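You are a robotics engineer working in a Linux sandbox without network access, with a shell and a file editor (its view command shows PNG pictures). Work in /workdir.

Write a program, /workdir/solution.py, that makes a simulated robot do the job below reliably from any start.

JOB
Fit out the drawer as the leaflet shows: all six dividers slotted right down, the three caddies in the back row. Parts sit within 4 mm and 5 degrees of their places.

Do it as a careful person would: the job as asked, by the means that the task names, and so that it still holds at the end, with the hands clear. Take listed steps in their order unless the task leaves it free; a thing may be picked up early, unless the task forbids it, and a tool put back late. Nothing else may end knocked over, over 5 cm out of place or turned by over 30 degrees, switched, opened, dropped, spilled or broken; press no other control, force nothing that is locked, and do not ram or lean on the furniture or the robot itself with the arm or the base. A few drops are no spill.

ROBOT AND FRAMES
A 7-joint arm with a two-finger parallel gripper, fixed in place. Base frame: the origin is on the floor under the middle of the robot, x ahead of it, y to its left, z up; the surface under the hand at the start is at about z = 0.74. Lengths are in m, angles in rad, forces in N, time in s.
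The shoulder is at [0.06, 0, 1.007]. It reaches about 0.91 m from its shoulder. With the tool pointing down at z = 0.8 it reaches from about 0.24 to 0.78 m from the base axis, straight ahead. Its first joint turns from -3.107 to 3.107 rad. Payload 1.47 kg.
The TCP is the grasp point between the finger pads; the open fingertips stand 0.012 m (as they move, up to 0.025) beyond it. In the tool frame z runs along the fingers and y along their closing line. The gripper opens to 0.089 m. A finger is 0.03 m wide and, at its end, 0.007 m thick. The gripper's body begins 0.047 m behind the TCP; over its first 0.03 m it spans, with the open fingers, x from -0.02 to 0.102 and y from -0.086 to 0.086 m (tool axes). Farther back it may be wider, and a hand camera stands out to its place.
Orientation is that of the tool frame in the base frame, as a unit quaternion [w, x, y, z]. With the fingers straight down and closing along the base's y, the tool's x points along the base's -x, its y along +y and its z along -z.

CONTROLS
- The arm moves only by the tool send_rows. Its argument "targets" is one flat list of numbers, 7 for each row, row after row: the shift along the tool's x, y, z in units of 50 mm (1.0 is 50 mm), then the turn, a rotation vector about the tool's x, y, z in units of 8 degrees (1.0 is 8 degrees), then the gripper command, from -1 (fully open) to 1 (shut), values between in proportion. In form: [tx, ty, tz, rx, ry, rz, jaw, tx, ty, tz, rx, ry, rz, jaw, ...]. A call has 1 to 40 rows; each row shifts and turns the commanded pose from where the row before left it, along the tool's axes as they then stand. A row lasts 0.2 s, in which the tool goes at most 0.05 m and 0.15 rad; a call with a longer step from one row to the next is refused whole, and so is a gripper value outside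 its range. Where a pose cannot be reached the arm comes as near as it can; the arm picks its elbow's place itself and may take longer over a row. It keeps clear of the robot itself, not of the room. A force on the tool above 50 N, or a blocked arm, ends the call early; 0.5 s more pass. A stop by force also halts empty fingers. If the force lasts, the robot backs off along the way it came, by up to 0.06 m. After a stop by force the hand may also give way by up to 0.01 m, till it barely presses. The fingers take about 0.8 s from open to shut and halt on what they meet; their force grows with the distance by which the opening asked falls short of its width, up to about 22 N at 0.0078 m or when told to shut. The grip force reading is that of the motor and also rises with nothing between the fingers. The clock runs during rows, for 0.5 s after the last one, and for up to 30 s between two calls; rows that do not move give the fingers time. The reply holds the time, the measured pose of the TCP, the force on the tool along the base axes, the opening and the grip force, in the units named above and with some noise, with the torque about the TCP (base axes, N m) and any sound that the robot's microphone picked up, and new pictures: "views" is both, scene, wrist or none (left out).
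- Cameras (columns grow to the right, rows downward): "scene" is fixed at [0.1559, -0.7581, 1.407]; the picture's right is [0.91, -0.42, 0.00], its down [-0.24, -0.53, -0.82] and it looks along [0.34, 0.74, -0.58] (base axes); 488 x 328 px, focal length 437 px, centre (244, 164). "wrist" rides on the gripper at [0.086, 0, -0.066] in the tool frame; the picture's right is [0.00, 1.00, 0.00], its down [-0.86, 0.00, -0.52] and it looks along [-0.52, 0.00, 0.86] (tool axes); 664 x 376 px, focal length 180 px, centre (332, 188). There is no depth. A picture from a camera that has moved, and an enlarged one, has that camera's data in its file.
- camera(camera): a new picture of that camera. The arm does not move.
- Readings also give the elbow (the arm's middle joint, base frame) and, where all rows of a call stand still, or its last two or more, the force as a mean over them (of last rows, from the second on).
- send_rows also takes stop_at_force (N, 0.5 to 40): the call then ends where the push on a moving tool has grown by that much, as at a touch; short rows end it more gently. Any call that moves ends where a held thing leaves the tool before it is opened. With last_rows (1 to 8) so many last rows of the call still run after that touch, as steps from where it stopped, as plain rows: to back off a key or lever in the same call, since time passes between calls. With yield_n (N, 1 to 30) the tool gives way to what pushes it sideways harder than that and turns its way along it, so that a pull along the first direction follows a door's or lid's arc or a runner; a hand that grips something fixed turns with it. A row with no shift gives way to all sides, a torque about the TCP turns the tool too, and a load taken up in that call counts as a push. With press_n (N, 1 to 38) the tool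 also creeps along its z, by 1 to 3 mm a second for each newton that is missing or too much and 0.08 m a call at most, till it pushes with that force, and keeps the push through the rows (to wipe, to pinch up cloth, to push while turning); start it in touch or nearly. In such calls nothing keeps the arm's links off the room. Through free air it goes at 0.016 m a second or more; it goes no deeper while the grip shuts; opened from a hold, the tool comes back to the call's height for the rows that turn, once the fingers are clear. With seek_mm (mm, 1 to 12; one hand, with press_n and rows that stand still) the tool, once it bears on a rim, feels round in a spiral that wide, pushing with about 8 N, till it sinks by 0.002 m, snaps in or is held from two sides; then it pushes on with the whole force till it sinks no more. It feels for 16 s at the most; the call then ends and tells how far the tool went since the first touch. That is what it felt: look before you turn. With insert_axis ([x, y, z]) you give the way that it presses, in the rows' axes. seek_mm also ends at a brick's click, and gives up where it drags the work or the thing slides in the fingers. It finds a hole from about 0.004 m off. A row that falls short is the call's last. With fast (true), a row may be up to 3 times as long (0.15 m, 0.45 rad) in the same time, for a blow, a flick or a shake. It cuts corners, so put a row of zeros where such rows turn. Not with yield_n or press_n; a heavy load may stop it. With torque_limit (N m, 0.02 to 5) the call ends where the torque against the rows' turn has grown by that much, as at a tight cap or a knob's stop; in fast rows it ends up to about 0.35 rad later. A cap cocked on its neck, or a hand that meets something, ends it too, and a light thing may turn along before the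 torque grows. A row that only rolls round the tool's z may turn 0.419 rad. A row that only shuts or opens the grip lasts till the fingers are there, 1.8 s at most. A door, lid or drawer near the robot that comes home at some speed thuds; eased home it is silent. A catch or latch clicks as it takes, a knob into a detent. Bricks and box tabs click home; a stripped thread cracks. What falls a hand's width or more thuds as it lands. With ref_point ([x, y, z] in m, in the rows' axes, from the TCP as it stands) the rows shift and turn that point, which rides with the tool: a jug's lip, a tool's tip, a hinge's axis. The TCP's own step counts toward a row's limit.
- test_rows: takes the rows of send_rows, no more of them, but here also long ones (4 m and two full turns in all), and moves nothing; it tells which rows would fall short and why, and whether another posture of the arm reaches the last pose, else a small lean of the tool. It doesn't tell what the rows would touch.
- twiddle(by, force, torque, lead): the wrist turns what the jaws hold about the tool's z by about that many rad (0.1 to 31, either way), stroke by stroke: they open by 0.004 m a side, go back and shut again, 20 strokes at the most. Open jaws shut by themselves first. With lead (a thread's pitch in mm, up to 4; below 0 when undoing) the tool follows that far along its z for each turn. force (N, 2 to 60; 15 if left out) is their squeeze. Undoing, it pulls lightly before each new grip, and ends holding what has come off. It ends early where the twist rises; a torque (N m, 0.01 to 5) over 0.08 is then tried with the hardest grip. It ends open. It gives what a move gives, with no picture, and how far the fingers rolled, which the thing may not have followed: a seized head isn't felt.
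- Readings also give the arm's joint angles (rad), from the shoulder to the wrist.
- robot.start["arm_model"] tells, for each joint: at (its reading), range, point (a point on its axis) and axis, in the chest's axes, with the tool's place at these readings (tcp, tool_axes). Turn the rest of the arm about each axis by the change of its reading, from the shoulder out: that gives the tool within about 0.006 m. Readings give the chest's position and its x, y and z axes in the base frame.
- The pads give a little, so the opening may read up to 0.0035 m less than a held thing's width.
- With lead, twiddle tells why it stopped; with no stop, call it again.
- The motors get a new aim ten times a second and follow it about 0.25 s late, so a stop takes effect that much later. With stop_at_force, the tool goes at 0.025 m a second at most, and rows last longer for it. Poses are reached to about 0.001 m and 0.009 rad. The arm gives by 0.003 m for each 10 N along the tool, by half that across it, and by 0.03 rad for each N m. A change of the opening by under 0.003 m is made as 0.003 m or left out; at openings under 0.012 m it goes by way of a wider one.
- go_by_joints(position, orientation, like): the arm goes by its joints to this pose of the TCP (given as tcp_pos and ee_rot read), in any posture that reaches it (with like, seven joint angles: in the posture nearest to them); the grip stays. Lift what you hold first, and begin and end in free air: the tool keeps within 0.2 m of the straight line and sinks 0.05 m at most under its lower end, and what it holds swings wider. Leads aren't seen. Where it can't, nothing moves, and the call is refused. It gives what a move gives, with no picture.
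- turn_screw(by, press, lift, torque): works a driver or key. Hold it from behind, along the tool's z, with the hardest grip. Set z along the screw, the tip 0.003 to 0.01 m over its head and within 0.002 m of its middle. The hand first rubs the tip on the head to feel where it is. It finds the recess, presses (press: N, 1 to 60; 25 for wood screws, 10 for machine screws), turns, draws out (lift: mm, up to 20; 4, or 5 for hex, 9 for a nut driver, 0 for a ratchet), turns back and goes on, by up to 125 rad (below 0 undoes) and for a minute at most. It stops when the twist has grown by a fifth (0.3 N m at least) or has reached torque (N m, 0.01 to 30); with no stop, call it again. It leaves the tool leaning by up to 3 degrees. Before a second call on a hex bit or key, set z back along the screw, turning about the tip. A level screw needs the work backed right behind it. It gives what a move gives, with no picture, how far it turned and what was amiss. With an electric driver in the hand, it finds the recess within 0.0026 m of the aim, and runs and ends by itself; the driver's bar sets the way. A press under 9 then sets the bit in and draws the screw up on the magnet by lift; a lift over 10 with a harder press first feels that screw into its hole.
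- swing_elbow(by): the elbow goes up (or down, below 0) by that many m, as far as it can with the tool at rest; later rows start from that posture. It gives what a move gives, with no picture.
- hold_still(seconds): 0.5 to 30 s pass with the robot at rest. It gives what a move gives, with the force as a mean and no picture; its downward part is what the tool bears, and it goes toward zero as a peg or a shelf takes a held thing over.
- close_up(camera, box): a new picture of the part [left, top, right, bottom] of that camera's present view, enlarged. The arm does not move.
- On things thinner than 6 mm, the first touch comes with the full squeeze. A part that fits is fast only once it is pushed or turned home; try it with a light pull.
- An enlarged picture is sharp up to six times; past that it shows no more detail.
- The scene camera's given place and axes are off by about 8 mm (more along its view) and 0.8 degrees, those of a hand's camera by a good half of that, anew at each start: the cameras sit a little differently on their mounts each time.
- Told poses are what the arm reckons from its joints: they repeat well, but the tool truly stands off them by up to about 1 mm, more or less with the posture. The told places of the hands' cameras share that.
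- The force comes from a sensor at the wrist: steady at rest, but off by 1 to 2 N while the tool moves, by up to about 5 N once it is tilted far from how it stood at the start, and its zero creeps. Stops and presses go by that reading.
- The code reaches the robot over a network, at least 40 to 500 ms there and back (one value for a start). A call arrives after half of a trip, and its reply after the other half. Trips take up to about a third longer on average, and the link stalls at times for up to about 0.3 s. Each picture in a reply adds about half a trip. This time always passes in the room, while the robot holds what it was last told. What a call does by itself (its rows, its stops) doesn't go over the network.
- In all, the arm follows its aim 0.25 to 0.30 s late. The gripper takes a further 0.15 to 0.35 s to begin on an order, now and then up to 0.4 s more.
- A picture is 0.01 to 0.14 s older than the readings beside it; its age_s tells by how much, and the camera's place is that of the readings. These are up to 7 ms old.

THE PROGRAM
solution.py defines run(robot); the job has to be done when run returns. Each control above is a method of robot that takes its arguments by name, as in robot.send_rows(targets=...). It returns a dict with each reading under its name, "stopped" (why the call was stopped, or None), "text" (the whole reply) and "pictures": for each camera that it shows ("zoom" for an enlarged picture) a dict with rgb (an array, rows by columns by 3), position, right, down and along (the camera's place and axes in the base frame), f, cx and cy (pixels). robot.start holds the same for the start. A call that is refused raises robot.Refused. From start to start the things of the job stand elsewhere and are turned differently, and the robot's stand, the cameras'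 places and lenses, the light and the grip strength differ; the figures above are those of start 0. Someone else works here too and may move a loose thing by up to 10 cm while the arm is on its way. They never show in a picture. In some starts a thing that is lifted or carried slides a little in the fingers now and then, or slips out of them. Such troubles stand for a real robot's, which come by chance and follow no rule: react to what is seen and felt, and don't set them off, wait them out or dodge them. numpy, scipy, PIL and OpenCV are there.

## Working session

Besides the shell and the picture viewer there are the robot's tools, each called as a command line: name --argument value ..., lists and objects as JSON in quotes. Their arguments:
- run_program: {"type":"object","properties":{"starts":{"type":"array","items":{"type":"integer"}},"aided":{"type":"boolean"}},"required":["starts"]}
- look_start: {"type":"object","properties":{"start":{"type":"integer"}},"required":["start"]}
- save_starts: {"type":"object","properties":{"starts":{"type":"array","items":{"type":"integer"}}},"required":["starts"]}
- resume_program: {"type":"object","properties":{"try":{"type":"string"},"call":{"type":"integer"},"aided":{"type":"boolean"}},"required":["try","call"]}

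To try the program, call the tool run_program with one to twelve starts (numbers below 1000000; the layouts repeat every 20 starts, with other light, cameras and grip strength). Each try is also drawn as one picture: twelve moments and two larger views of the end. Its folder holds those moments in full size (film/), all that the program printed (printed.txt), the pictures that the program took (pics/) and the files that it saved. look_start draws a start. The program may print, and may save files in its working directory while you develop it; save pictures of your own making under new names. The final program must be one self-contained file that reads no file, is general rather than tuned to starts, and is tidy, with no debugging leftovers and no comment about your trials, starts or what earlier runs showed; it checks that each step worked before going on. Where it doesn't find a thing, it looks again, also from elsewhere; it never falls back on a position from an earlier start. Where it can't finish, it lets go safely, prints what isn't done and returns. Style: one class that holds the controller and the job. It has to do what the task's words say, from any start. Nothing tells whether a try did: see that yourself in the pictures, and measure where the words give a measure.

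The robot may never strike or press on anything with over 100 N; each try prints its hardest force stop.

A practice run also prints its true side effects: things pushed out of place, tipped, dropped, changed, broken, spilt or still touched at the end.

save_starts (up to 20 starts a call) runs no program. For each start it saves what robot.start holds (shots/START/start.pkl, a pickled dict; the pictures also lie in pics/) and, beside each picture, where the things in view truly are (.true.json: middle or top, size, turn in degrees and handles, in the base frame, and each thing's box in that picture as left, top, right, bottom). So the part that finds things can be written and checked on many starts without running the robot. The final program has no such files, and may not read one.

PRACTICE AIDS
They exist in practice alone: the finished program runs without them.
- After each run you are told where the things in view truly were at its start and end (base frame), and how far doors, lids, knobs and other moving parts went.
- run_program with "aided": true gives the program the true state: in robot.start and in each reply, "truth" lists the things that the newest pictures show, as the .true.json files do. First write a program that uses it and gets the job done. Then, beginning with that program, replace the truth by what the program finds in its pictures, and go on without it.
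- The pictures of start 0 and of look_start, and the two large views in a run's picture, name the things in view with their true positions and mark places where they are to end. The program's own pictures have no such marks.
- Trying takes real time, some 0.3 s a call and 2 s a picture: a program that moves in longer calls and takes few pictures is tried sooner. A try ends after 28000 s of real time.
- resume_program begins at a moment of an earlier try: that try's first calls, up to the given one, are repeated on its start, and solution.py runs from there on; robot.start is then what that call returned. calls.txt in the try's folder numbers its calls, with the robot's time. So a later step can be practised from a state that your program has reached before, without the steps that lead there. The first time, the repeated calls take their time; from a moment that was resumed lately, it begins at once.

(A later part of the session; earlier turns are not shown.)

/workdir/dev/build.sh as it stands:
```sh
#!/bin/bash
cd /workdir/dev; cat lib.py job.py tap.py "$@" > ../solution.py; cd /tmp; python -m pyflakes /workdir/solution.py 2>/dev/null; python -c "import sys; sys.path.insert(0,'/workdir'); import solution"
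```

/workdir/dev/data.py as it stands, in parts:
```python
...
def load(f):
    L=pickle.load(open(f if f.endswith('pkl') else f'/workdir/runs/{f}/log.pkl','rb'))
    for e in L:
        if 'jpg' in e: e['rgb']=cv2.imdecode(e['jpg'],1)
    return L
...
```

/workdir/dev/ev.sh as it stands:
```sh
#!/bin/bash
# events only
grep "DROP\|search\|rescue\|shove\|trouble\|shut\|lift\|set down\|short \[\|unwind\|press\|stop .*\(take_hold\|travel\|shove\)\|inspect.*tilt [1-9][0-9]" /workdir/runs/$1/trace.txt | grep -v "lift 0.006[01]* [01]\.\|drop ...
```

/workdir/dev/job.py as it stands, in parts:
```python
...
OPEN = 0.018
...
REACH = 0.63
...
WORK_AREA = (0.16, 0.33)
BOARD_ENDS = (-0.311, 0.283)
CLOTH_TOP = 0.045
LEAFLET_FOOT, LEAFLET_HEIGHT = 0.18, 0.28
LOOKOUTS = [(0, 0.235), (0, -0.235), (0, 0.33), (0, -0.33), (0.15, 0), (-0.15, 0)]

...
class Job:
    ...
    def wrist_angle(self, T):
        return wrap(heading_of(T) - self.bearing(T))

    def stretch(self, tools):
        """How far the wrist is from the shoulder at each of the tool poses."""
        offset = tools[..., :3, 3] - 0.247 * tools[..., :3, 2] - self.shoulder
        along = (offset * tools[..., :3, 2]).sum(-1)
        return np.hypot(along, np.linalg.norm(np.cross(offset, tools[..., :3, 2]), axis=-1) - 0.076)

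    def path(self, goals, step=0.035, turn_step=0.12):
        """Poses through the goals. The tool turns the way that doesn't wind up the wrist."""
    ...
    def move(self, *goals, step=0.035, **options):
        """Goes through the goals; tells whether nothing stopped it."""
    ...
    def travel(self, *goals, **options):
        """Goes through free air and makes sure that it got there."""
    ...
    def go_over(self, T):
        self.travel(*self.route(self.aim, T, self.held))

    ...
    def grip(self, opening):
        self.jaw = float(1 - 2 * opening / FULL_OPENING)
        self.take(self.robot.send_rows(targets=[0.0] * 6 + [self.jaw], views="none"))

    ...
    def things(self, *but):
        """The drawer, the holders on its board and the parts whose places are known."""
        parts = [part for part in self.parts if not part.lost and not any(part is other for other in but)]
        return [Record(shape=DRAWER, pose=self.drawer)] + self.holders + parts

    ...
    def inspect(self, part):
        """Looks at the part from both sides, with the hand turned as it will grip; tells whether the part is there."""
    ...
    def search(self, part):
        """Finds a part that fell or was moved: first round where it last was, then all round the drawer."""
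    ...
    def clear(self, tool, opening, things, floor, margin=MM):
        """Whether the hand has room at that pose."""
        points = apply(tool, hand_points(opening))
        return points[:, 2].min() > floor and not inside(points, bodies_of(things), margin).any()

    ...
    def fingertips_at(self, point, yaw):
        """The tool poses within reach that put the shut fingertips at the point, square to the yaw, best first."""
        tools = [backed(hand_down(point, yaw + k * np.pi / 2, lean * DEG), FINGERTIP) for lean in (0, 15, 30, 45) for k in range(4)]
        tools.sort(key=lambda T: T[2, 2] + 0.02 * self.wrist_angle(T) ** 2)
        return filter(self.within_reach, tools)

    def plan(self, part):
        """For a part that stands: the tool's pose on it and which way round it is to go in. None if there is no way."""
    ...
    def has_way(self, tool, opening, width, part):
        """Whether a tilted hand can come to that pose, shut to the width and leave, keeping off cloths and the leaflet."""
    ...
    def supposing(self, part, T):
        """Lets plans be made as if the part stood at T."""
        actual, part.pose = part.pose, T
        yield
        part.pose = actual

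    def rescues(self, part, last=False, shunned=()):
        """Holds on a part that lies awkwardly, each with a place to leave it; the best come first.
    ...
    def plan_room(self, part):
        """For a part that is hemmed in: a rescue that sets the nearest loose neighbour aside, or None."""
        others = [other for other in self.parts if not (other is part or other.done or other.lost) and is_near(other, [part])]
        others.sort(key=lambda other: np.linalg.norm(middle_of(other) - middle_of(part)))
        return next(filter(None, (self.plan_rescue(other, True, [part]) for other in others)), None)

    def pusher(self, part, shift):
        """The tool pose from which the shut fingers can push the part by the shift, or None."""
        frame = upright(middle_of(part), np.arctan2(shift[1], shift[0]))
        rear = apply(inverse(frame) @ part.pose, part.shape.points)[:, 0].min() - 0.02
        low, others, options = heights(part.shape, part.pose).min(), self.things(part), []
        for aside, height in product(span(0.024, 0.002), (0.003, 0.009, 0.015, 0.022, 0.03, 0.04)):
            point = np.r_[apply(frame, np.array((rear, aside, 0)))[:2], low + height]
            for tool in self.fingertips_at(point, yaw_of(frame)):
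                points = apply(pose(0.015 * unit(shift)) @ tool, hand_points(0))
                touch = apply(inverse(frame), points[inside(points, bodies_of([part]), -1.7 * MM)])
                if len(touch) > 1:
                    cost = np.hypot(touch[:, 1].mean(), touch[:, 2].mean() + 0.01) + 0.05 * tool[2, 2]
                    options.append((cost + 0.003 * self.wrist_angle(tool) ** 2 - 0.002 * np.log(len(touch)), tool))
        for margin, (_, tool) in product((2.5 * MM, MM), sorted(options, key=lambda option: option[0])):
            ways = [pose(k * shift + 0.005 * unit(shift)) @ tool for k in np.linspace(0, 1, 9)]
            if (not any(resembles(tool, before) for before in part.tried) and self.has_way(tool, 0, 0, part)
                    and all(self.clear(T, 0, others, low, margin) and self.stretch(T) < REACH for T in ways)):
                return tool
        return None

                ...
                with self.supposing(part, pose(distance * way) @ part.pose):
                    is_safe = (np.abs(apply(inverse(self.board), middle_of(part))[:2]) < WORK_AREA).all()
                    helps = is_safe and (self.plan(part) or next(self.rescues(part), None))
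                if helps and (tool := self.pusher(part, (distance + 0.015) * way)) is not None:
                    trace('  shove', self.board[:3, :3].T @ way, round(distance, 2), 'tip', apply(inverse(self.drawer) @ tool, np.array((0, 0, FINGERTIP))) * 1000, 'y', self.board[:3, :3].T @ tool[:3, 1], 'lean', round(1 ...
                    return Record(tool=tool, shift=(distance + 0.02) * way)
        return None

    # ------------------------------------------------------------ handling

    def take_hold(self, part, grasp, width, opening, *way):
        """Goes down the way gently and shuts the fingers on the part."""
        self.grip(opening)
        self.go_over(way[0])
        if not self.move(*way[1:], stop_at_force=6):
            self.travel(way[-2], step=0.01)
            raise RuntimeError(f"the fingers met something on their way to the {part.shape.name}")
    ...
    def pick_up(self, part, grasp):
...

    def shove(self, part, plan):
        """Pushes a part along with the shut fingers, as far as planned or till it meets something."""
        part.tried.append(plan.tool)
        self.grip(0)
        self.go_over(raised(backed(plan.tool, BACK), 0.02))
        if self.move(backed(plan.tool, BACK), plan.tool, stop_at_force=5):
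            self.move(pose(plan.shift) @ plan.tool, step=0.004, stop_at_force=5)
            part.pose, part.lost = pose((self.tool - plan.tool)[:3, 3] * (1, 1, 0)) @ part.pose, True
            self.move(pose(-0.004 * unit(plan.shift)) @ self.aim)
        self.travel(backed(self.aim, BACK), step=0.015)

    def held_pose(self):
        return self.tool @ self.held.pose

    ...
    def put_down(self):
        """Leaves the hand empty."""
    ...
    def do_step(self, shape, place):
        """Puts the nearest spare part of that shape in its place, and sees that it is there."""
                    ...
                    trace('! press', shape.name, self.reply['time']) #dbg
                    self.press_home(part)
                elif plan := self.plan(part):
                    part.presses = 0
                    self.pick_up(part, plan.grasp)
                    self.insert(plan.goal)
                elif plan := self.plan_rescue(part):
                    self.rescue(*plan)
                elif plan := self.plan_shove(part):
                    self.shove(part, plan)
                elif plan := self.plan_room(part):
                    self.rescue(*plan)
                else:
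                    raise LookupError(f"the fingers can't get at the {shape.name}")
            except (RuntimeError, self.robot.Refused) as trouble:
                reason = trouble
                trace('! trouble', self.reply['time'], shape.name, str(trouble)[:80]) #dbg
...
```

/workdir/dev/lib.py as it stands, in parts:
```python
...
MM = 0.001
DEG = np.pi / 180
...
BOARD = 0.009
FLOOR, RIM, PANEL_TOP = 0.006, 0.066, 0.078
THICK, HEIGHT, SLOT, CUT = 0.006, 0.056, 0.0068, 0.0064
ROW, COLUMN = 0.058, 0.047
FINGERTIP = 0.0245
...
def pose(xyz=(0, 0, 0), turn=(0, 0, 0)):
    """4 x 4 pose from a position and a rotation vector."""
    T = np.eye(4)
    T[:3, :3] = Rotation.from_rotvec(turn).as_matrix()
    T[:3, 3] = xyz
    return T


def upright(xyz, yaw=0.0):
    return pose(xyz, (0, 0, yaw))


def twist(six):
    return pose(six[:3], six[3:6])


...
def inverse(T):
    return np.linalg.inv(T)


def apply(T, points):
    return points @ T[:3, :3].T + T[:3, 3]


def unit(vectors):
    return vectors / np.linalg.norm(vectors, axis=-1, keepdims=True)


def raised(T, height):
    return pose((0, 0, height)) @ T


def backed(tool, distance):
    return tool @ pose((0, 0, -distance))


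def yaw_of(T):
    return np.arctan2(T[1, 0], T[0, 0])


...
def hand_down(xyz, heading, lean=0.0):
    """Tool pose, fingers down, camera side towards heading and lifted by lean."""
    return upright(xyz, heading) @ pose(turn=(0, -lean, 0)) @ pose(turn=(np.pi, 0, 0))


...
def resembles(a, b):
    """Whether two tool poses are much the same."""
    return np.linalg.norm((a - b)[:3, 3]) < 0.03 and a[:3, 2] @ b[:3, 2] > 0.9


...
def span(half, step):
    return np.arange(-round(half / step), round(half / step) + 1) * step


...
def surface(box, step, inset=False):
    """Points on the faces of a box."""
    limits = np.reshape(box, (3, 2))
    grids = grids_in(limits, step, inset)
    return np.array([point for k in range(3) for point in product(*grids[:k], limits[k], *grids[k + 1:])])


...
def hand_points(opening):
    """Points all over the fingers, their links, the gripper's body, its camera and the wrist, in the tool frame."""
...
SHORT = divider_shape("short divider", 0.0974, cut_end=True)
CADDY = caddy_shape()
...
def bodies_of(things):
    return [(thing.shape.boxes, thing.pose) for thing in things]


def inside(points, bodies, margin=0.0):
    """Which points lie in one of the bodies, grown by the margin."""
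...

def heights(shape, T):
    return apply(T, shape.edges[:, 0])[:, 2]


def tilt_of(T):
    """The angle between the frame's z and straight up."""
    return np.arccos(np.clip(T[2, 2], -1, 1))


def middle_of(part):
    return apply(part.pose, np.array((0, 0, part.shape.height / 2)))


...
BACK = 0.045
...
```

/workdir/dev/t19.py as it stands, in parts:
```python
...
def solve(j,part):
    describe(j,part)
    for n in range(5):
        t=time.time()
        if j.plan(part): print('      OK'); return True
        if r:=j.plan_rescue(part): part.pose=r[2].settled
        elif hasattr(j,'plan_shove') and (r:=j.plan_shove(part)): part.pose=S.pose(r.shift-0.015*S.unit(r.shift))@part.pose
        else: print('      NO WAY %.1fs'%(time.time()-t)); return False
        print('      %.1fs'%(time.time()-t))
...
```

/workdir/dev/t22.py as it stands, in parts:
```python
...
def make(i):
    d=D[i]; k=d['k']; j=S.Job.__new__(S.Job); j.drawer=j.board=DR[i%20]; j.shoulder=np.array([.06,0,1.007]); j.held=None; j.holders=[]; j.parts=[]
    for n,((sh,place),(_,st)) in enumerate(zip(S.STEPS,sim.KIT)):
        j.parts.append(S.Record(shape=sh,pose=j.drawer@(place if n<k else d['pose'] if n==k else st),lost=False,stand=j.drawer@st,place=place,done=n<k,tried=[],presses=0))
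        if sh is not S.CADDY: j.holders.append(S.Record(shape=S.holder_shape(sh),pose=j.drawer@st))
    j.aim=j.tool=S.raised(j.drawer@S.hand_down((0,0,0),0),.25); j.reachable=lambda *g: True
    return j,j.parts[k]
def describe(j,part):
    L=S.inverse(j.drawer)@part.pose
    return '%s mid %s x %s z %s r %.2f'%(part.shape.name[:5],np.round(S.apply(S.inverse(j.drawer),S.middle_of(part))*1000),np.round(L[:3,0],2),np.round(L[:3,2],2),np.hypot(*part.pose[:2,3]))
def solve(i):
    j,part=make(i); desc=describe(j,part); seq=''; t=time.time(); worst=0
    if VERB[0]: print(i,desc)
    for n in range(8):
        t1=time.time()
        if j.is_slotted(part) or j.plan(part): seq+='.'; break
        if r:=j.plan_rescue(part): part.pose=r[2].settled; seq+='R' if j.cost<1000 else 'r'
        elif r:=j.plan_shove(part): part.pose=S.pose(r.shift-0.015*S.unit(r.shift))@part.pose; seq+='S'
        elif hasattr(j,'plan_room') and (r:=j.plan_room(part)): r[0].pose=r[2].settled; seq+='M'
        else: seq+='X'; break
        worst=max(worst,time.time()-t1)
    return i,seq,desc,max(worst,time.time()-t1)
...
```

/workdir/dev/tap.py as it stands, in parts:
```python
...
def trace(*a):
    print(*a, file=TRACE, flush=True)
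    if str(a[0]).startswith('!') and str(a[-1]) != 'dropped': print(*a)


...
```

```bash
cd /workdir/dev; export OMP_NUM_THREADS=1 OPENBLAS_NUM_THREADS=1; python - <<'EOF'
import pickle
old=pickle.load(open('/tmp/t22.pkl','rb'))
for i,v in old.items():
    if v[0][-1]!='.' or 'M' in v[0]: print(i,v[0],v[1],'%.0f'%v[2])
EOF
python t22.py 207 210 216 221 197 2>&1 | cut -c1-170
```

```text
122 MMMX middl mid [ -19. -172.   36.] x [ 0.99 -0.1  -0.06] z [0.09 0.38 0.92] r 0.57 1
130 MMMX middl mid [ -17. -174.   29.] x [1. 0. 0.] z [-0.    0.78  0.63] r 0.62 75
161 X short mid [-41. -88.   9.] x [ 1.   -0.09  0.  ] z [ 0.09  1.   -0.  ] r 0.56 0
172 MR. short mid [ -87. -242.   30.] x [ 1. -0. -0.] z [ 0.   -0.62  0.79] r 0.53 4
179 X short mid [-37. -93.   9.] x [ 0.95 -0.3   0.  ] z [-0.3  -0.95 -0.  ] r 0.56 0
180 X short mid [-54.   1.   9.] x [0.98 0.17 0.  ] z [-0.17  0.98 -0.  ] r 0.41 0
181 X short mid [-45. -92.   9.] x [ 0.96 -0.3   0.  ] z [-0.3  -0.96 -0.  ] r 0.55 0
186 X short mid [-54. -94.   9.] x [ 0.95 -0.3   0.  ] z [ 0.3   0.95 -0.  ] r 0.37 0
189 X short mid [-49. -96.   9.] x [ 0.94 -0.35  0.  ] z [ 0.35  0.94 -0.  ] r 0.44 0
192 X short mid [-53. -93.   9.] x [ 0.99 -0.11  0.  ] z [ 0.11  0.99 -0.  ] r 0.50 0
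197 MX short mid [ -62. -166.   28.] x [ 0.98 -0.2  -0.  ] z [0.03 0.13 0.99] r 0.48 33
199 MSMR. short mid [ -84. -187.   14.] x [1.   0.07 0.04] z [ 0.06 -0.95  0.32] r 0.54 3
207 MMX short mid [  62. -178.   11.] x [ 1. -0. -0.] z [ 0.    0.96 -0.29] r 0.76 1
210 MMMX short mid [  23. -183.   12.] x [ 0.98 -0.04  0.19] z [0.04 1.   0.  ] r 0.67 36
212 MR. short mid [  41. -229.   19.] x [ 1.   -0.   -0.05] z [ 0.01 -0.95  0.31] r 0.63 10
216 MMX short mid [  25. -203.   13.] x [0.83 0.55 0.08] z [ 0.52 -0.83  0.2 ] r 0.66 1
224 MMX short mid [  32. -197.   14.] x [0.83 0.54 0.11] z [ 0.52 -0.83  0.21] r 0.60 2
227 MR. short mid [  72. -230.   27.] x [ 0.94  0.32 -0.14] z [ 0.33 -0.68  0.66] r 0.76 1
230 MRR. short mid [-102. -194.   14.] x [-0.99  0.07 -0.11] z [ 0.09  0.98 -0.19] r 0.55 2
235 MRR. short mid [  12. -221.   13.] x [0.97 0.15 0.2 ] z [ 0.15 -0.99 -0.  ] r 0.66 6
207 short mid [  62. -178.   11.] x [ 1. -0. -0.] z [ 0.    0.96 -0.29] r 0.76
        rescue cost -14 rest tilt 0 [-48.6 227.    0. ] w 55 open 0.063 tilts [15, 15] tcp [ 0.   32.79 33.33] z [-0.   -0.26 -0.97]
        rescue cost -19 rest tilt 0 [ 24.6 227.    0. ] w 6 open 0.014 tilts [0, 0] tcp [ 0.   0.  68.5] z [ 0.  0. -1.]
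('MMX', 2.204685926437378)
210 short mid [  23. -183.   12.] x [ 0.98 -0.04  0.19] z [0.04 1.   0.  ] r 0.67
        rescue cost -19 rest tilt 0 [-48.6 227.    0. ] w 6 open 0.014 tilts [0, 0] tcp [ 0.   0.  68.5] z [ 0.  0. -1.]
        rescue cost -5 rest tilt 0 [ 0. 47. 62.] w 55 open 0.063 tilts [15, 15] tcp [ 0.   -3.21 33.33] z [-0.   -0.26 -0.97]
        rescue cost -21 rest tilt 0 [-128. -284.    0.] w 55 open 0.063 tilts [0, 0] tcp [  0.  -18.   32.9] z [ 0.  0. -1.]
('MMMX', 34.27131724357605)
216 short mid [  25. -203.   13.] x [0.83 0.55 0.08] z [ 0.52 -0.83  0.2 ] r 0.66
        rescue cost -19 rest tilt 0 [-48.6 227.    0. ] w 6 open 0.014 tilts [0, 0] tcp [ 0.   0.  68.5] z [ 0.  0. -1.]
        rescue cost -5 rest tilt 0 [ 0. 47. 62.] w 55 open 0.063 tilts [15, 15] tcp [ 0.   -3.21 33.33] z [-0.   -0.26 -0.97]
('MMX', 1.002488136291504)
221 short mid [  72. -181.   13.] x [ 0.98  0.04 -0.2 ] z [-0.04  1.   -0.01] r 0.70
        rescue cost 278 rest tilt 90 [ 29.   -75.    92.39] w 6 open 0.031 tilts [33, 55] tcp [-58.2   0.   28. ] z [1. 0. 0.]
        rescue cost 63 rest tilt 0 [-27.3 227.    0. ] w 6 open 0.031 tilts [45, 0] tcp [ 0.   0.  65.5] z [ 0.  0. -1.]
('RR.', 0.9364776611328125)
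197 short mid [ -62. -166.   28.] x [ 0.98 -0.2  -0.  ] z [0.03 0.13 0.99] r 0.48
        rescue cost -21 rest tilt 0 [-27.3 227.    0. ] w 6 open 0.014 tilts [0, 0] tcp [ 0.   0.  46.5] z [ 0.  0. -1.]
('MX', 23.593231201171875)
```

```bash
cd /workdir/dev; python state.py 030_start13 154 >/dev/null; cat > exp6.py <<'EOF'

def MAIN(j):
    part = min((p for p in j.parts if p.shape is SHORT), key=lambda p: p.pose[0, 3]); part.place = j.todo[0][1]
    j.inspect(part)
    j.pick_up(part, j.plan(part).grasp)
    spot = j.drawer @ pose((-0.04, -0.072, FLOOR + 0.003), (0, 0, 0.1)) @ pose(turn=(0.25, 0, 0))
    j.held.rest = Record(pose=spot, settled=spot); j.put_down(); part.lost = True
    j.search(part)
    def show(tag):
        if not j.inspect(part): j.search(part)
        L = inverse(j.drawer) @ part.pose
        print(tag, apply(inverse(j.drawer), middle_of(part)) * 1000, 'yaw %.1f' % (yaw_of(L) / DEG), 'tilt %.0f' % (tilt_of(L) / DEG), 'call', j.robot.calls)
    show('lies')
    for dx, dy, dyaw, F in ((0.015, 0, 0, 2.5), (-0.015, 0.004, 0.1, 2.5)):
        m = middle_of(part); yaw = yaw_of(j.drawer) + np.pi / 2
        T = backed(hand_down(m + (0, 0, 0.003), yaw), FINGERTIP)
        j.grip(0); j.go_over(raised(T, 0.07)); j.travel(raised(T, 0.006))
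        j.move(raised(T, -0.005), step=0.001, stop_at_force=F); print('pressed', j.reply['force'], (j.tool - T)[:3, 3] * 1000)
        j.move(pose(j.drawer[:3, :2] @ (dx, dy)) @ j.aim @ pose(turn=(0, 0, -dyaw)), step=0.003, press_n=4); print('dragged', j.reply['force'], (j.tool - T)[:3, 3] * 1000, j.reply['text'][-300:])
        j.aim = j.tool.copy(); j.move(raised(j.aim, 0.07)); j.grip(OPEN)
        show('after')
EOF
./build.sh /tmp/resume.py exp6.py
```

```text
(no output)
```

resume_program --try "030_start13" --call 154

```text
start 13: the program ran to its end; ended at 388 s after 73 calls; force stops 0; side effects: none; picture: runs/041_start13/film.png
truly, at the start (base frame, m): long divider middle [0.45, 0.222, 0.777], turned 0.0 degrees; long divider middle [0.45, 0.182, 0.777], turned 0.0 degrees; full-width divider middle [0.45, 0.143, 0.777], turned 0.0 degrees; middle divider middle [0.45, -0.234, 0.777], turned 0.0 degrees; short divider middle [0.375, -0.269, 0.777], turned 0.0 degrees; short divider middle [0.525, -0.27, 0.777], turned 0.0 degrees; oak caddy middle [0.334, -0.328, 0.788], turned 0.0 degrees; oak caddy middle [0.45, -0.329, 0.788], turned 0.0 degrees; oak caddy middle [0.566, -0.329, 0.788], turned 0.0 degrees; orange t-shirt middle [0.47, -0.495, 0.759], its own corners (two of the hem, then the upper outer ends) [[0.542, -0.449, 0.742], [0.561, -0.46, 0.742], [0.508, -0.545, 0.741], [0.534, -0.543, 0.742]], the middle of its top edge [0.375, -0.506, 0.761], 23% lying open; grooved drawer middle [0.444, -0.045, 0.788], turned -90.0 degrees; parts board middle [0.45, -0.06, 0.751], turned -90.0 degrees
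truly, at the end (base frame, m): long divider middle [0.463, -0.092, 0.783], turned 0.0 degrees; long divider middle [0.462, 0.003, 0.783], turned 0.0 degrees; full-width divider middle [0.52, -0.044, 0.783], turned -90.0 degrees; middle divider middle [0.462, 0.001, 0.783], turned -90.0 degrees; short divider middle [0.427, -0.147, 0.758], turned 4.0 degrees; short divider middle [0.525, -0.269, 0.777], turned 0.0 degrees; oak caddy middle [0.334, -0.328, 0.788], turned 0.0 degrees; oak caddy middle [0.45, -0.328, 0.788], turned 0.0 degrees; oak caddy middle [0.566, -0.328, 0.788], turned 0.0 degrees; grooved drawer middle [0.444, -0.044, 0.788], turned -90.0 degrees; parts board middle [0.45, -0.06, 0.751], turned -90.0 degrees; orange t-shirt middle [0.47, -0.495, 0.759], its own corners (two of the hem, then the upper outer ends) [[0.542, -0.449, 0.742], [0.561, -0.46, 0.742], [0.508, -0.545, 0.741], [0.534, -0.543, 0.742]], the middle of its top edge [0.375, -0.506, 0.761], 23% lying open; drawer leaflet middle [0.799, -0.191, 0.873], turned -83.0 degrees
lies [ -33.99 -105.36    9.64] yaw 1.0 tilt 87 call 31
pressed [-0.2, 0.0, 0.5] [-0.08 -0.19  0.12]
dragged [-1.7, -0.3, 4.2] [15.72 -0.69  0.12] opening: 0.0
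grasp_force: 21.7
joint angles: [-0.623, 0.159, 0.244, 2.459, -0.075, 0.532, -1.887]
elbow: [0.1461, -0.046, 1.2881]
joints allow a turn about the tool's z of: [5.061, -1.222]
chest position: [0.0001, 0.0001, 1.0071]
chest axes: [[1.0, 0.0, 0.0001], [0.0, 1.0, 0.0], [-0.0001, 0.0, 1.0]]
after [ -21.38 -105.87    9.14] yaw 1.1 tilt 87 call 52
pressed [0.0, 0.1, 0.5] [-0.25  0.    0.25]
dragged [1.2, -0.9, 2.4] [-13.95   3.8    0.05] 4, 0.0]
opening: 0.0
grasp_force: 23.1
joint angles: [-0.592, 0.11, 0.208, 2.524, -0.044, 0.51, -2.019]
elbow: [0.1351, -0.0371, 1.2932]
joints allow a turn about the tool's z of: [5.061, -1.047]
chest position: [0.0002, 0.0001, 1.0071]
chest axes: [[1.0, 0.0, 0.0], [0.0, 1.0, 0.0], [0.0, 0.0, 1.0]]
after [ -35.19 -102.32    8.43] yaw 3.8 tilt 89 call 73
! end: calls 73 pics 25 time 387.3 cpu 25
```

```bash
cd /workdir/dev; python - <<'EOF'
s=open('job.py').read()
def rep(a,b,n=1):
    global s
    assert s.count(a)==n,(s.count(a),a); s=s.replace(a,b)
a=s.index('    def pusher('); b=s.index('    # ------------------------------------------------------------ handling')
s=s[:a]+'''    def first_stroke(self, part, strokes):
        """The first of the strokes of the shut fingers that is new and has room all along, or None."""
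        floor, others = heights(part.shape, part.pose).min(), self.things(part)
        for margin, stroke in product((2.5 * MM, MM), strokes):
            poses = self.path([stroke.start, *stroke.way], 0.012)
            if (not any(resembles(stroke.start, before) for before in part.tried) and self.has_way(stroke.start, 0, 0, part)
                    and all(self.clear(T, 0, others, floor, margin) and self.stretch(T) < REACH for T in poses)):
                return stroke
        return None

    def pushes(self, part, shift):
        """Strokes that push the part from behind by the shift, best first."""
        frame = upright(middle_of(part), np.arctan2(shift[1], shift[0]))
        rear = apply(inverse(frame) @ part.pose, part.shape.points)[:, 0].min() - 0.02
        low, options = heights(part.shape, part.pose).min(), []
        for aside, height in product(span(0.024, 0.002), (0.003, 0.009, 0.015, 0.022, 0.03, 0.04)):
            point = np.r_[apply(frame, np.array((rear, aside, 0)))[:2], low + height]
            for tool in self.fingertips_at(point, yaw_of(frame)):
                points = apply(pose(0.015 * unit(shift)) @ tool, hand_points(0))
                touch = apply(inverse(frame), points[inside(points, bodies_of([part]), -1.7 * MM)])
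                if len(touch) > 1:
                    cost = np.hypot(touch[:, 1].mean(), touch[:, 2].mean() + 0.01) + 0.05 * tool[2, 2]
                    options.append((cost + 0.003 * self.wrist_angle(tool) ** 2 - 0.002 * np.log(len(touch)), tool))
        return [Record(start=tool, way=[pose(shift + 0.02 * unit(shift)) @ tool], recoil=0.004 * unit(shift), feel={"stop_at_force": 5})
                for _, tool in sorted(options, key=lambda option: option[0])]

    def drags(self, part, motion):
        """Strokes that press on a lying divider and take it along through the motion, best first."""
        if part.shape is CADDY or abs(part.pose[2, 1]) < np.cos(30 * DEG):
            return []
        tools = [T for height in (0.008, 0.013) for T in self.fingertips_at(middle_of(part) + (0, 0, height), yaw_of(part.pose))]
        return [Record(start=T, way=[T] * 5 + [motion @ T], recoil=np.zeros(3), feel={"press_n": 4}) for T in tools if T[2, 2] < -0.8]

    def slides(self, part, way):
        """Poses that the part takes up as it slides that way, riding up on what is low, till something stops it."""
        points, others, T = np.r_[part.shape.points, part.shape.skin], bodies_of(self.things(part)), part.pose
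        blocked = inside(apply(T, points), others, -1.5 * MM).sum()
        while (np.abs(apply(inverse(self.board) @ T, part.shape.skin.mean(0))[:2]) < WORK_AREA).all():
            yield T
            ahead = [pose(0.003 * way + (0, 0, rise)) @ T for rise in (0, 1.2 * MM)]
            T = next((T for T in ahead if inside(apply(T, points), others, -1.5 * MM).sum() <= blocked), None)
            if T is None:
                return

    def plan_shove(self, part):
        """For a part that the fingers can't get round: the shortest drag or push to where they can, or None."""
        tracks = [list(self.slides(part, sign * self.board[:3, axis])) for axis in (0, 1) for sign in (1, -1)]
        for steps, track in product((2, 3, 4, 5, 7, 10, 14, 19, 25, 32, 40, 50, 60, 70), tracks):
            if steps >= len(track):
                continue
            with self.supposing(part, track[steps]):
                helps = self.plan(part) or next(self.rescues(part), None)
            shift = (track[min(steps * 5 // 4, len(track) - 1)] - part.pose)[:3, 3] * (1, 1, 0)
            if helps and (stroke := self.first_stroke(part, self.drags(part, pose(shift))) or self.first_stroke(part, self.pushes(part, shift))):
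                trace('  shove', *stroke.feel, self.board[:3, :3].T @ shift * 1000, 'tip', apply(inverse(self.drawer) @ stroke.start, np.array((0, 0, FINGERTIP))) * 1000, 'y', self.board[:3, :3].T @ stroke.start[:3, 1], 'lean', round(180 - tilt_of(stroke.start) / DEG)) #dbg
                self.outcome = pose(shift + (0, 0, track[steps][2, 3] - part.pose[2, 3])) @ part.pose #dbg
                return stroke
        return None

    def plan_upend(self, part):
        """For a short divider flat in a cell: the stroke that stands it on end against the cell's wall, or None.

        The fingertip presses it against the wall and swings it up. If it lies askew, it is first dragged straight.
        """
        x, y, z = apply(inverse(self.drawer), middle_of(part))
        if part.shape is not SHORT or z > FLOOR + THICK or not -0.118 < x < ROW or abs(y) > 0.138:
            return None
        wall, yaw = (-0.118, 0) if part.pose[:3, 0] @ self.drawer[:3, 0] > 0 else (ROW - THICK / 2, np.pi)
        frame = self.drawer @ upright((wall, 2 * COLUMN * round(y / (2 * COLUMN)), FLOOR), yaw)
        (x, y, _), skew = apply(inverse(frame), middle_of(part)), yaw_of(inverse(frame) @ part.pose)
        if x > SHORT.length / 2 + 0.02 or abs(skew) > 5 * DEG:
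            motion = frame @ upright((SHORT.length / 2 + 0.008, 0, 0)) @ inverse(frame @ upright((x, y, 0), skew))
            trace('  shove straight', round(x * 1000), round(y * 1000), round(skew / DEG)) #dbg
            self.outcome = motion @ part.pose #dbg
            return self.first_stroke(part, self.drags(part, motion))
        y += 0.006 * part.pose[:3, 2] @ frame[:3, 1]
        hand = min((hand_down((0.007, y, FINGERTIP), side * np.pi / 2) for side in (-1, 1)), key=lambda T: abs(self.wrist_angle(frame @ T)))
        arc = [(0, x + SHORT.length / 2 + 0.008)] + [(angle, SHORT.length - MM * (1 + 1.5 * angle)) for angle in np.arange(0, 97, 4) * DEG]
        start, *way = (frame @ pose((r * np.cos(a) + THICK / 2 * np.sin(a), 0, r * np.sin(a) + THICK / 2 * np.cos(a))) @ hand for a, r in arc)
        trace('  shove upend', round(x * 1000), round(y * 1000), round(skew / DEG)) #dbg
        self.outcome = frame @ pose((0.003, y, SHORT.length / 2), (0, -np.pi / 2, 0)) @ pose(turn=(np.pi / 2, 0, 0)) @ pose((0, 0, -HEIGHT / 2)) #dbg
        return self.first_stroke(part, [Record(start=start, way=way, recoil=np.zeros(3), feel={"stop_at_force": 25})])

'''+s[b:]
a=s.index('    def shove('); b=s.index('    def held_pose(')
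s=s[:a]+'''    def shove(self, part, stroke):
        """Moves a part with a stroke of the shut fingers, after which it has to be found again."""
        part.tried.append(stroke.start)
        self.grip(0)
        self.go_over(raised(backed(stroke.start, BACK), 0.02))
        if self.move(backed(stroke.start, BACK), stroke.start, stop_at_force=5):
            self.move(*stroke.way, step=0.004, **stroke.feel)
            trace('    stroke', self.reply['force'], self.board[:3, :3].T @ (self.tool - stroke.way[-1])[:3, 3] * 1000) #dbg
            part.pose, part.lost = pose((self.tool - stroke.start)[:3, 3] * (1, 1, 0)) @ part.pose, True
            self.move(pose(-stroke.recoil) @ self.aim)
        self.move(backed(self.aim, BACK), step=0.015)
        self.aim = self.tool.copy()

'''+s[b:]
rep("elif plan := self.plan_shove(part):","elif plan := self.plan_upend(part) or self.plan_shove(part):")
open('job.py','w').write(s)
for f in ('t22.py','t19.py'):
    s=open(f).read(); s=s.replace("part.pose=S.pose(r.shift-0.015*S.unit(r.shift))@part.pose","part.pose=j.outcome").replace("r:=j.plan_shove(part)","r:=j.plan_upend(part) or j.plan_shove(part)").replace("seq+='S'","seq+='D' if 'press_n' in r.feel else 'S' if len(r.way)==1 else 'U'"); open(f,'w').write(s)
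EOF
./build.sh; export OMP_NUM_THREADS=1 OPENBLAS_NUM_THREADS=1; time python t22.py fails;  python - <<'EOF'
import pickle
old=pickle.load(open('/tmp/t22.pkl','rb'))
for i,v in old.items():
    if v[0][-1]!='.': print(i,v[0],v[1],'%.0f'%v[2])
EOF
python t19.py 039_start8 022_start8 039_start1 | cut -c1-170
```

```text
0 {'R.': 17, 'SR.': 16, '.': 5, 'SSR.': 1, 'SRR.': 1}
1 {'R.': 13, '.': 10, 'SR.': 9, 'RR.': 6, 'SRR.': 2}
2 {'R.': 23, '.': 9, 'RR.': 6, 'SRR.': 1, 'SR.': 1}
3 {'R.': 14, '.': 10, 'SR.': 9, 'RR.': 7}
4 {'RR.': 9, 'R.': 8, 'DUR.': 6, '.': 5, 'SRR.': 4, 'SR.': 4, 'MR.': 1, 'DX': 1, 'MX': 1, 'MSMR.': 1}
5 {'SRR.': 9, '.': 9, 'R.': 8, 'RR.': 5, 'MMX': 3, 'MR.': 2, 'MRR.': 2, 'MMMX': 1, 'SR.': 1}
6 {'.': 27, 'R.': 13}
7 {'.': 31, 'R.': 9}
8 {'.': 25, 'R.': 15}
fail 6 of 360 worst time 50
180 DX short mid [-54.   1.   9.] x [0.98 0.17 0.  ] z [-0.17  0.98 -0.  ] r 0.41 1
197 MX short mid [ -62. -166.   28.] x [ 0.98 -0.2  -0.  ] z [0.03 0.13 0.99] r 0.48 20
207 MMX short mid [  62. -178.   11.] x [ 1. -0. -0.] z [ 0.    0.96 -0.29] r 0.76 3
210 MMMX short mid [  23. -183.   12.] x [ 0.98 -0.04  0.19] z [0.04 1.   0.  ] r 0.67 2
216 MMX short mid [  25. -203.   13.] x [0.83 0.55 0.08] z [ 0.52 -0.83  0.2 ] r 0.66 2
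224 MMX short mid [  32. -197.   14.] x [0.83 0.54 0.11] z [ 0.52 -0.83  0.21] r 0.60 3
039_start8 long divider mid [-5. 99. 41.] x [ 0.96 -0.1  -0.25] z [-0.09 -1.    0.03] r 0.53
      NO WAY 1.8s
022_start8 short divider mid [-89.  95.  45.] x [-0.7   0.35  0.62] z [ 0.26  0.94 -0.23] r 0.42
      NO WAY 17.9s
039_start1 short divider mid [  43. -230.   17.] x [1.   0.01 0.01] z [ 0.01 -1.   -0.01] r 0.67
        shove press_n [-0.   24.   -0.02] tip [  42.77 -229.71   24.94] y [ 0.01 -1.    0.  ] lean 0
      3.3s
        rescue cost 192 rest tilt 90 [ 29. -75.  65.] w 56 open 0.064 tilts [1, 0] tcp [18.   19.83 28.  ] z [ 0. -1.  0.]
      1.6s
        rescue cost 63 rest tilt 0 [  3.55 227.21  -0.22] w 6 open 0.031 tilts [45, 0] tcp [ 0.   0.  65.5] z [ 0.  0. -1.]
      0.8s
      OK
real	0m48.375s
user	1m23.065s
sys	0m0.339s
```

```bash
cd /workdir/dev; cat > t25.py <<'EOF'
from t22 import *
for i in sys.argv[1:]:
    if '_' in i:
        import t19; j,part=t19.make(i); S.trace=lambda *a:0
    else:
        j,part=make(int(i))
        while r:=j.plan_room(part): r[0].pose=r[2].settled
    print(i,describe(j,part),'drags',len(j.drags(part,np.eye(4))),bool(j.first_stroke(part,j.drags(part,np.eye(4)))))
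    for ax in (0,1):
        for s in (1,-1):
            tr=list(j.slides(part,s*j.board[:3,ax])); out=''
            for n in (2,3,4,5,7,10,14,19,25,32,40,50):
                if n<len(tr):
                    with j.supposing(part,tr[n]): out+='Y' if next(j.rescues(part),None) else '-'
            print('   ','xy'[ax],s,len(tr)*3,'rise %.0f'%((tr[-1]-tr[0])[2,3]*1000),out)
EOF
python t25.py 207 210 216 224 197 039_start8
```

```text
207 short mid [  62. -178.   11.] x [ 1. -0. -0.] z [ 0.    0.96 -0.29] r 0.76 drags 8 True
    x 1 30 rise 0 -----
    x -1 51 rise 0 -------
    y 1 3 rise 0 
    y -1 6 rise 0 
210 short mid [  23. -183.   12.] x [ 0.98 -0.04  0.19] z [0.04 1.   0.  ] r 0.67 drags 20 True
    x 1 18 rise 1 ----
    x -1 39 rise 0 ------
    y 1 6 rise 0 
    y -1 6 rise 0 
216 short mid [  25. -203.   13.] x [0.83 0.55 0.08] z [ 0.52 -0.83  0.2 ] r 0.66 drags 18 True
    x 1 12 rise 0 --
    x -1 27 rise 1 -----
    y 1 3 rise 0 
    y -1 9 rise 0 -
224 short mid [  32. -197.   14.] x [0.83 0.54 0.11] z [ 0.52 -0.83  0.21] r 0.60 drags 20 True
    x 1 18 rise 1 ----
    x -1 39 rise 0 ------
    y 1 3 rise 0 
    y -1 9 rise 0 -
197 short mid [ -62. -166.   28.] x [ 0.98 -0.2  -0.  ] z [0.03 0.13 0.99] r 0.48 drags 0 False
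    x 1 63 rise 0 --------
    x -1 45 rise 0 -------
    y 1 3 rise 0 
    y -1 12 rise 0 YY
039_start8 long  mid [-5. 99. 41.] x [ 0.96 -0.1  -0.25] z [-0.09 -1.    0.03] r 0.53 drags 24 True
    x 1 6 rise -0 
    x -1 9 rise 0 -
    y 1 3 rise 0 
    y -1 12 rise 0 --
```

```bash
cd /workdir/dev; python - <<'EOF'
s=open('lib.py').read()
def rep(a,b,n=1):
    global s
    assert s.count(a)==n,(s.count(a),a); s=s.replace(a,b)
rep('def heights(','''def eased(points, T, bodies):
    """The pose near T at which a shape's points no longer sink into the bodies."""
    for _ in range(4):
        places, contacts = apply(T, points), [np.zeros((0, 7))]
        centre = places.mean(0)
        for boxes, frame in bodies:
            near = places[inside(places, [(boxes, frame)])]
            local = apply(inverse(frame), near)[:, None]
            depths = np.concatenate([boxes[:, :, 1] - local, local - boxes[:, :, 0]], 2)
            depths = depths[np.arange(len(near)), depths.min(2).argmax(1), :5]
            normals = np.r_[frame[:3, :3].T, -frame[:3, :3].T][depths.argmin(1)]
            contacts.append(np.c_[normals, np.cross(near - centre, normals), depths.min(1)])
        slopes, depths = np.hsplit(np.concatenate(contacts), [6])
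        inertia = np.diag(np.r_[1, 1, 1, [points.var(0).sum()] * 3])
        step = np.linalg.solve(slopes.T @ slopes + 0.3 * inertia, slopes.T @ depths[:, 0])
        T = pose(centre) @ twist(step) @ pose(-centre) @ T
    return T


def heights(''')
open('lib.py','w').write(s)
s=open('job.py').read()
a=s.index('    def slides('); b=s.index('    def plan_upend(')
s=s[:a]+'''    def slides(self, part, way):
        """The poses that the part takes up if it is slid that way step by step, till something stops it."""
        points = np.concatenate([surface(box, 0.005) for box in part.shape.boxes])
        bodies, track = bodies_of(self.things(part)) + [(GROUND, self.board)], [part.pose]
        middles = [middle_of(part)]
        while len(track) < 4 or (middles[-1] - middles[-4]) @ way > SLIDE_STEP / 2:
            track.append(eased(points, pose(SLIDE_STEP * way - (0, 0, MM)) @ track[-1], bodies))
            middles.append(apply(track[-1], points.mean(0)))
            if (np.abs(apply(inverse(self.board), middles[-1])[:2]) > WORK_AREA).any():
                return track[:-1]
        return track

    def plan_shove(self, part):
        """For a part that the fingers can't get round: the shortest drag or push to where they can, or None."""
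        ways = [upright((0, 0, 0), yaw_of(self.board) + k * np.pi / 4)[:3, 0] for k in (0, 4, 2, 6, 1, 3, 5, 7)]
        tracks = [(way, self.slides(part, way)) for way in ways[:8 if self.drags(part, np.eye(4)) else 4]]
        for steps, (way, track) in product((3, 5, 8, 12, 17, 23, 30, 38, 47, 57, 68), tracks):
            shift = steps * SLIDE_STEP * way
            if steps >= len(track):
                continue
            with self.supposing(part, track[steps]):
                helps = self.plan(part) or next(self.rescues(part), None)
            if helps and (stroke := self.first_stroke(part, self.drags(part, pose(shift))) or self.first_stroke(part, self.pushes(part, shift))):
                trace('  shove', *stroke.feel, self.board[:3, :3].T @ shift * 1000, 'tip', apply(inverse(self.drawer) @ stroke.start, np.array((0, 0, FINGERTIP))) * 1000, 'y', self.board[:3, :3].T @ stroke.start[:3, 1], 'lean', round(180 - tilt_of(stroke.start) / DEG), 'to', apply(inverse(self.drawer), track[steps][:3, 3]) * 1000, round(tilt_of(track[steps]) / DEG)) #dbg
                self.outcome = track[steps] #dbg
                return stroke
        return None

'''+s[b:]
rep('BOARD_ENDS = (-0.311, 0.283)\n','BOARD_ENDS = (-0.311, 0.283)\nGROUND = np.array([[(-0.186, 0.163), BOARD_ENDS, (-0.1, 0)], [(-1, 1), (-1, 1), (-0.1, -BOARD)]])\nSLIDE_STEP = 0.003\n')
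open('job.py','w').write(s)
EOF
./build.sh; export OMP_NUM_THREADS=1 OPENBLAS_NUM_THREADS=1; time python t22.py 207 210 216 224 197 130 12| cut -c1-190; python t19.py 039_start8 022_start8 | cut -c1-190
```

```text
207 short mid [  62. -178.   11.] x [ 1. -0. -0.] z [ 0.    0.96 -0.29] r 0.76
        shove press_n [-36.   0.   0.] tip [  61.67 -177.63   24.07] y [-0. -1.  0.] lean 15 to [  27.33 -202.57   26.92] 115
        rescue cost 324 rest tilt 125 [29.   69.94 96.58] w 6 open 0.038 tilts [26, 60] tcp [-37.25   0.    -2.17] z [0.5  0.   0.87]
        rescue cost 63 rest tilt 0 [-27.3 227.    0. ] w 6 open 0.031 tilts [45, 0] tcp [ 0.   0.  65.5] z [ 0.  0. -1.]
('DRR.', 7.94237494468689)
210 short mid [  23. -183.   12.] x [ 0.98 -0.04  0.19] z [0.04 1.   0.  ] r 0.67
        shove press_n [-25.46 -25.46   0.  ] tip [  22.83 -183.14   20.11] y [-0.04 -1.    0.  ] lean 0 to [  -1.83 -234.34   11.89] 90
        rescue cost 193 rest tilt 90 [29. 75. 65.] w 56 open 0.064 tilts [11, 0] tcp [ 18.   -19.83  28.  ] z [0. 1. 0.]
        rescue cost 63 rest tilt 0 [-27.3 227.    0. ] w 6 open 0.031 tilts [45, 0] tcp [ 0.   0.  65.5] z [ 0.  0. -1.]
('DRR.', 4.8756396770477295)
216 short mid [  25. -203.   13.] x [0.83 0.55 0.08] z [ 0.52 -0.83  0.2 ] r 0.66
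        shove press_n [15.  0.  0.] tip [  24.92 -203.01   20.69] y [-0.83 -0.55  0.  ] lean 0 to [  21.25 -179.3    15.11] 85
        rescue cost 185 rest tilt 90 [29. 75. 65.] w 56 open 0.064 tilts [6, 0] tcp [ 0.   19.83 28.  ] z [ 0. -1.  0.]
        rescue cost 63 rest tilt 0 [-27.3 227.    0. ] w 6 open 0.031 tilts [45, 0] tcp [ 0.   0.  65.5] z [ 0.  0. -1.]
('DRR.', 4.798714637756348)
224 short mid [  32. -197.   14.] x [0.83 0.54 0.11] z [ 0.52 -0.83  0.21] r 0.60
        shove press_n [15.  0.  0.] tip [  31.96 -197.38   21.92] y [ 0.55 -0.84  0.  ] lean 0 to [  28.24 -172.     15.35] 85
        rescue cost 204 rest tilt 90 [29. 75. 65.] w 56 open 0.064 tilts [34, 30] tcp [-8.41 17.57 28.  ] z [ 0.5  -0.87  0.  ]
        rescue cost 63 rest tilt 0 [-27.3 227.    0. ] w 6 open 0.031 tilts [45, 0] tcp [ 0.   0.  65.5] z [ 0.  0. -1.]
('DRR.', 5.120044708251953)
197 short mid [ -62. -166.   28.] x [ 0.98 -0.2  -0.  ] z [0.03 0.13 0.99] r 0.48
        shove stop_at_force [ 9. -0.  0.] tip [-130.69 -174.46    8.95] y [-1.  0.  0.] lean 0 to [ -52.72 -165.74    0.01] 0
        rescue cost 15 rest tilt 0 [-27.3 227.    0. ] w 6 open 0.014 tilts [0, 0] tcp [54.   0.  46.5] z [ 0.  0. -1.]
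('SR.', 2.3653342723846436)
130 middl mid [ -17. -174.   29.] x [1. 0. 0.] z [-0.    0.78  0.63] r 0.62
        shove stop_at_force [-36.   0.   0.] tip [  98.4  -183.64   18.28] y [ 0. -1.  0.] lean 0 to [ -53.86 -193.5    11.69] 48
        rescue cost 132 rest tilt 0 [ 20. 144.  66.] w 6 open 0.024 tilts [48, 60] tcp [-103.93    0.     32.75] z [ 0.87  0.   -0.5 ]
('SR.', 2.9512550830841064)
12 long  mid [-15. 242.  31.] x [ 1. -0. -0.] z [0.   0.72 0.69] r 0.51
        shove stop_at_force [-9.  0.  0.] tip [126.08 231.68  24.61] y [ 0. -1.  0.] lean 15 to [-23.96 223.5   11.95] 43
        rescue cost 71 rest tilt 0 [ 20. 144.  66.] w 6 open 0.014 tilts [43, 0] tcp [-126.     0.    46.5] z [ 0.  0. -1.]
('SR.', 7.149829387664795)
039_start8 long divider mid [-5. 99. 41.] x [ 0.96 -0.1  -0.25] z [-0.09 -1.    0.03] r 0.53
        shove press_n [ 6.36 -6.36  0.  ] tip [-5.05 98.64 48.62] y [ 0.99 -0.1   0.  ] lean 0 to [ -0.33 120.29  38.91] 90
      8.4s
        rescue cost 229 rest tilt 88 [-43.   -88.25  75.56] w 56 open 0.064 tilts [14, 4] tcp [-108.     19.83   28.  ] z [ 0. -1.  0.]
      4.6s
        rescue cost 99 rest tilt 0 [ 20. 144.  66.] w 6 open 0.031 tilts [44, 15] tcp [56.46  0.   65.18] z [-0.26 -0.   -0.97]
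      1.5s
      OK
022_start8 short divider mid [-89.  95.  45.] x [-0.7   0.35  0.62] z [ 0.26  0.94 -0.23] r 0.42
        shove stop_at_force [-51.    -0.    -0.17] tip [-26.78  95.03  14.77] y [-0. -1.  0.] lean 0 to [-115.44   68.53   66.7 ] 103
      18.1s
        rescue cost 248 rest tilt 90 [ 29.   -75.    92.39] w 6 open 0.018 tilts [31, 56] tcp [57.88  0.    7.54] z [-0.97  0.    0.26]
      2.0s
        rescue cost 64 rest tilt 0 [  3.26 266.97   0.51] w 6 open 0.031 tilts [45, 0] tcp [ 0.   0.  65.5] z [ 0.  0. -1.]
      0.6s
      OK
real	0m45.065s
user	0m44.579s
sys	0m0.476s
```

```bash
cd /workdir/dev; python - <<'EOF'
s=open('job.py').read()
def rep(a,b,n=1):
    global s
    assert s.count(a)==n,(s.count(a),a); s=s.replace(a,b)
rep('''            poses = self.path([stroke.start, *stroke.way], 0.012)
            if (not any(resembles(stroke.start, before) for before in part.tried) and self.has_way(stroke.start, 0, 0, part)
''','''            poses = self.path([stroke.start, *stroke.way], 0.012)
            stroke.mark = pose(0.05 * unit((poses[-1] - poses[0])[:3, 3])) @ stroke.start
            if (sum(resembles(stroke.mark, before) for before in part.tried) < 2 and self.has_way(stroke.start, 0, 0, part)
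''')
rep("that is new and has room all along","that has room all along and wasn't tried twice")
rep("part.tried.append(stroke.start)","part.tried.append(stroke.mark)")
open('job.py','w').write(s)
EOF
python state.py 030_start13 154 >/dev/null; cat > exp6.py <<'EOF'

def MAIN(j):
    part = min((p for p in j.parts if p.shape is SHORT), key=lambda p: p.pose[0, 3]); part.place = j.todo[0][1]
    j.inspect(part)
    j.pick_up(part, j.plan(part).grasp)
    spot = j.drawer @ pose((-0.04, -0.072, FLOOR + 0.003), (0, 0, 0.26)) @ pose(turn=(0.25, 0, 0))
    j.held.rest = Record(pose=spot, settled=spot); j.put_down(); part.lost = True
    j.do_step(*j.todo[0])
EOF
./build.sh /tmp/resume.py exp6.py
```

```text
(no output)
```

resume_program --try "030_start13" --call 154

```text
start 13: the program ran to its end; ended at 427 s after 81 calls; force stops 0; side effects: none; picture: runs/042_start13/film.png
truly, at the start (base frame, m): long divider middle [0.45, 0.222, 0.777], turned 0.0 degrees; long divider middle [0.45, 0.182, 0.777], turned 0.0 degrees; full-width divider middle [0.45, 0.143, 0.777], turned 0.0 degrees; middle divider middle [0.45, -0.234, 0.777], turned 0.0 degrees; short divider middle [0.375, -0.269, 0.777], turned 0.0 degrees; short divider middle [0.525, -0.27, 0.777], turned 0.0 degrees; oak caddy middle [0.334, -0.328, 0.788], turned 0.0 degrees; oak caddy middle [0.45, -0.329, 0.788], turned 0.0 degrees; oak caddy middle [0.566, -0.329, 0.788], turned 0.0 degrees; orange t-shirt middle [0.47, -0.495, 0.759], its own corners (two of the hem, then the upper outer ends) [[0.542, -0.449, 0.742], [0.561, -0.46, 0.742], [0.508, -0.545, 0.741], [0.534, -0.543, 0.742]], the middle of its top edge [0.375, -0.506, 0.761], 23% lying open; grooved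 drawer middle [0.444, -0.045, 0.788], turned -90.0 degrees; parts board middle [0.45, -0.06, 0.751], turned -90.0 degrees
truly, at the end (base frame, m): long divider middle [0.463, -0.092, 0.783], turned 0.0 degrees; long divider middle [0.462, 0.003, 0.783], turned 0.0 degrees; full-width divider middle [0.52, -0.044, 0.783], turned -90.0 degrees; middle divider middle [0.462, 0.001, 0.783], turned -90.0 degrees; short divider middle [0.393, -0.14, 0.758], turned 0.0 degrees; short divider middle [0.525, -0.269, 0.777], turned 0.0 degrees; oak caddy middle [0.334, -0.328, 0.788], turned 0.0 degrees; oak caddy middle [0.45, -0.328, 0.788], turned 0.0 degrees; oak caddy middle [0.566, -0.328, 0.788], turned 0.0 degrees; grooved drawer middle [0.443, -0.044, 0.788], turned -90.0 degrees; parts board middle [0.45, -0.06, 0.751], turned -90.0 degrees; orange t-shirt middle [0.47, -0.495, 0.759], its own corners (two of the hem, then the upper outer ends) [[0.542, -0.449, 0.742], [0.561, -0.46, 0.742], [0.508, -0.545, 0.741], [0.534, -0.543, 0.742]], the middle of its top edge [0.375, -0.506, 0.761], 23% lying open; drawer leaflet middle [0.799, -0.191, 0.873], turned -83.0 degrees
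! trouble 324.6 short divider stopped in row 10: the arm was blocked (arm near the robot's body); the commande
! CRASH Traceback (most recent call last):
  File "solution.py", line 1690, in run
    MAIN(tap.job)
    ~~~~^^^^^^^^^
  File "solution.py", line 1731, in MAIN
    j.do_step(*j.todo[0])
    ~~~~~~~~~^^^^^^^^^^^^
  File "solution.py", line 1615, in do_step
    raise LookupError(f"the fingers can't get at the {shape.name}")
LookupError: the fingers can't get at the short divider

! end: calls 81 pics 24 time 426.7 cpu 32
```

```bash
cd /workdir/dev; sed -i 's/\\|shove\\|trouble/\\|shove\\|stroke\\|late\\|trouble/' ev.sh; ./ev.sh 042_start13
```

```text
 set down [-0.26 0.06 -2.82] 0.006 [0.1, -0.1, 0.9]
 search ['0.84 165 0.55', '0.85 170 0.56', '0.84 165 0.55', '0.85 167 0.55', '0.84 163 0.55']
 inspect 0.92 173 at [-28.13 -70.08 7.71] tilt 89
 shove straight 90 -4 0
 stroke [1.6, -0.4, 3.3] [ 2.2 -0.48 -4.75]
 stop 35 324.6 do_step/search/views_round/go_to_see/go_over/travel/move stopped in row 10: the arm was blocked (arm near the robot's []
! trouble 324.6 short divider stopped in row 10: the arm was blocked (arm near the robot's body); the commande
 search ['0.90 184 0.58', '0.90 184 0.58', '0.90 184 0.58', '0.89 182 0.58', '0.90 184 0.58']
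 inspect 0.87 163 at [-54.83 -66.93 7.74] tilt 88
 shove upend 63 -7 0
 stroke [0.1, 0.0, -0.2] [-0.13 -0.27 0.12]
 search ['0.95 134 0.34', '0.95 134 0.34', '0.95 134 0.34', '0.95 134 0.34', '0.95 134 0.34']
 inspect 0.95 178 at [-69.43 -66.89 7.92] tilt 89
 shove upend 49 -7 0
 stroke [0.0, -0.4, 0.1] [-0.23 0.52 -0.47]
 search ['0.73 59 0.20', '0.97 139 0.38', '0.97 139 0.38', '0.97 139 0.38', '0.97 139 0.38']
 inspect 0.95 178 at [-68.79 -67.07 7.81] tilt 89
 shove upend 49 -7 0
```

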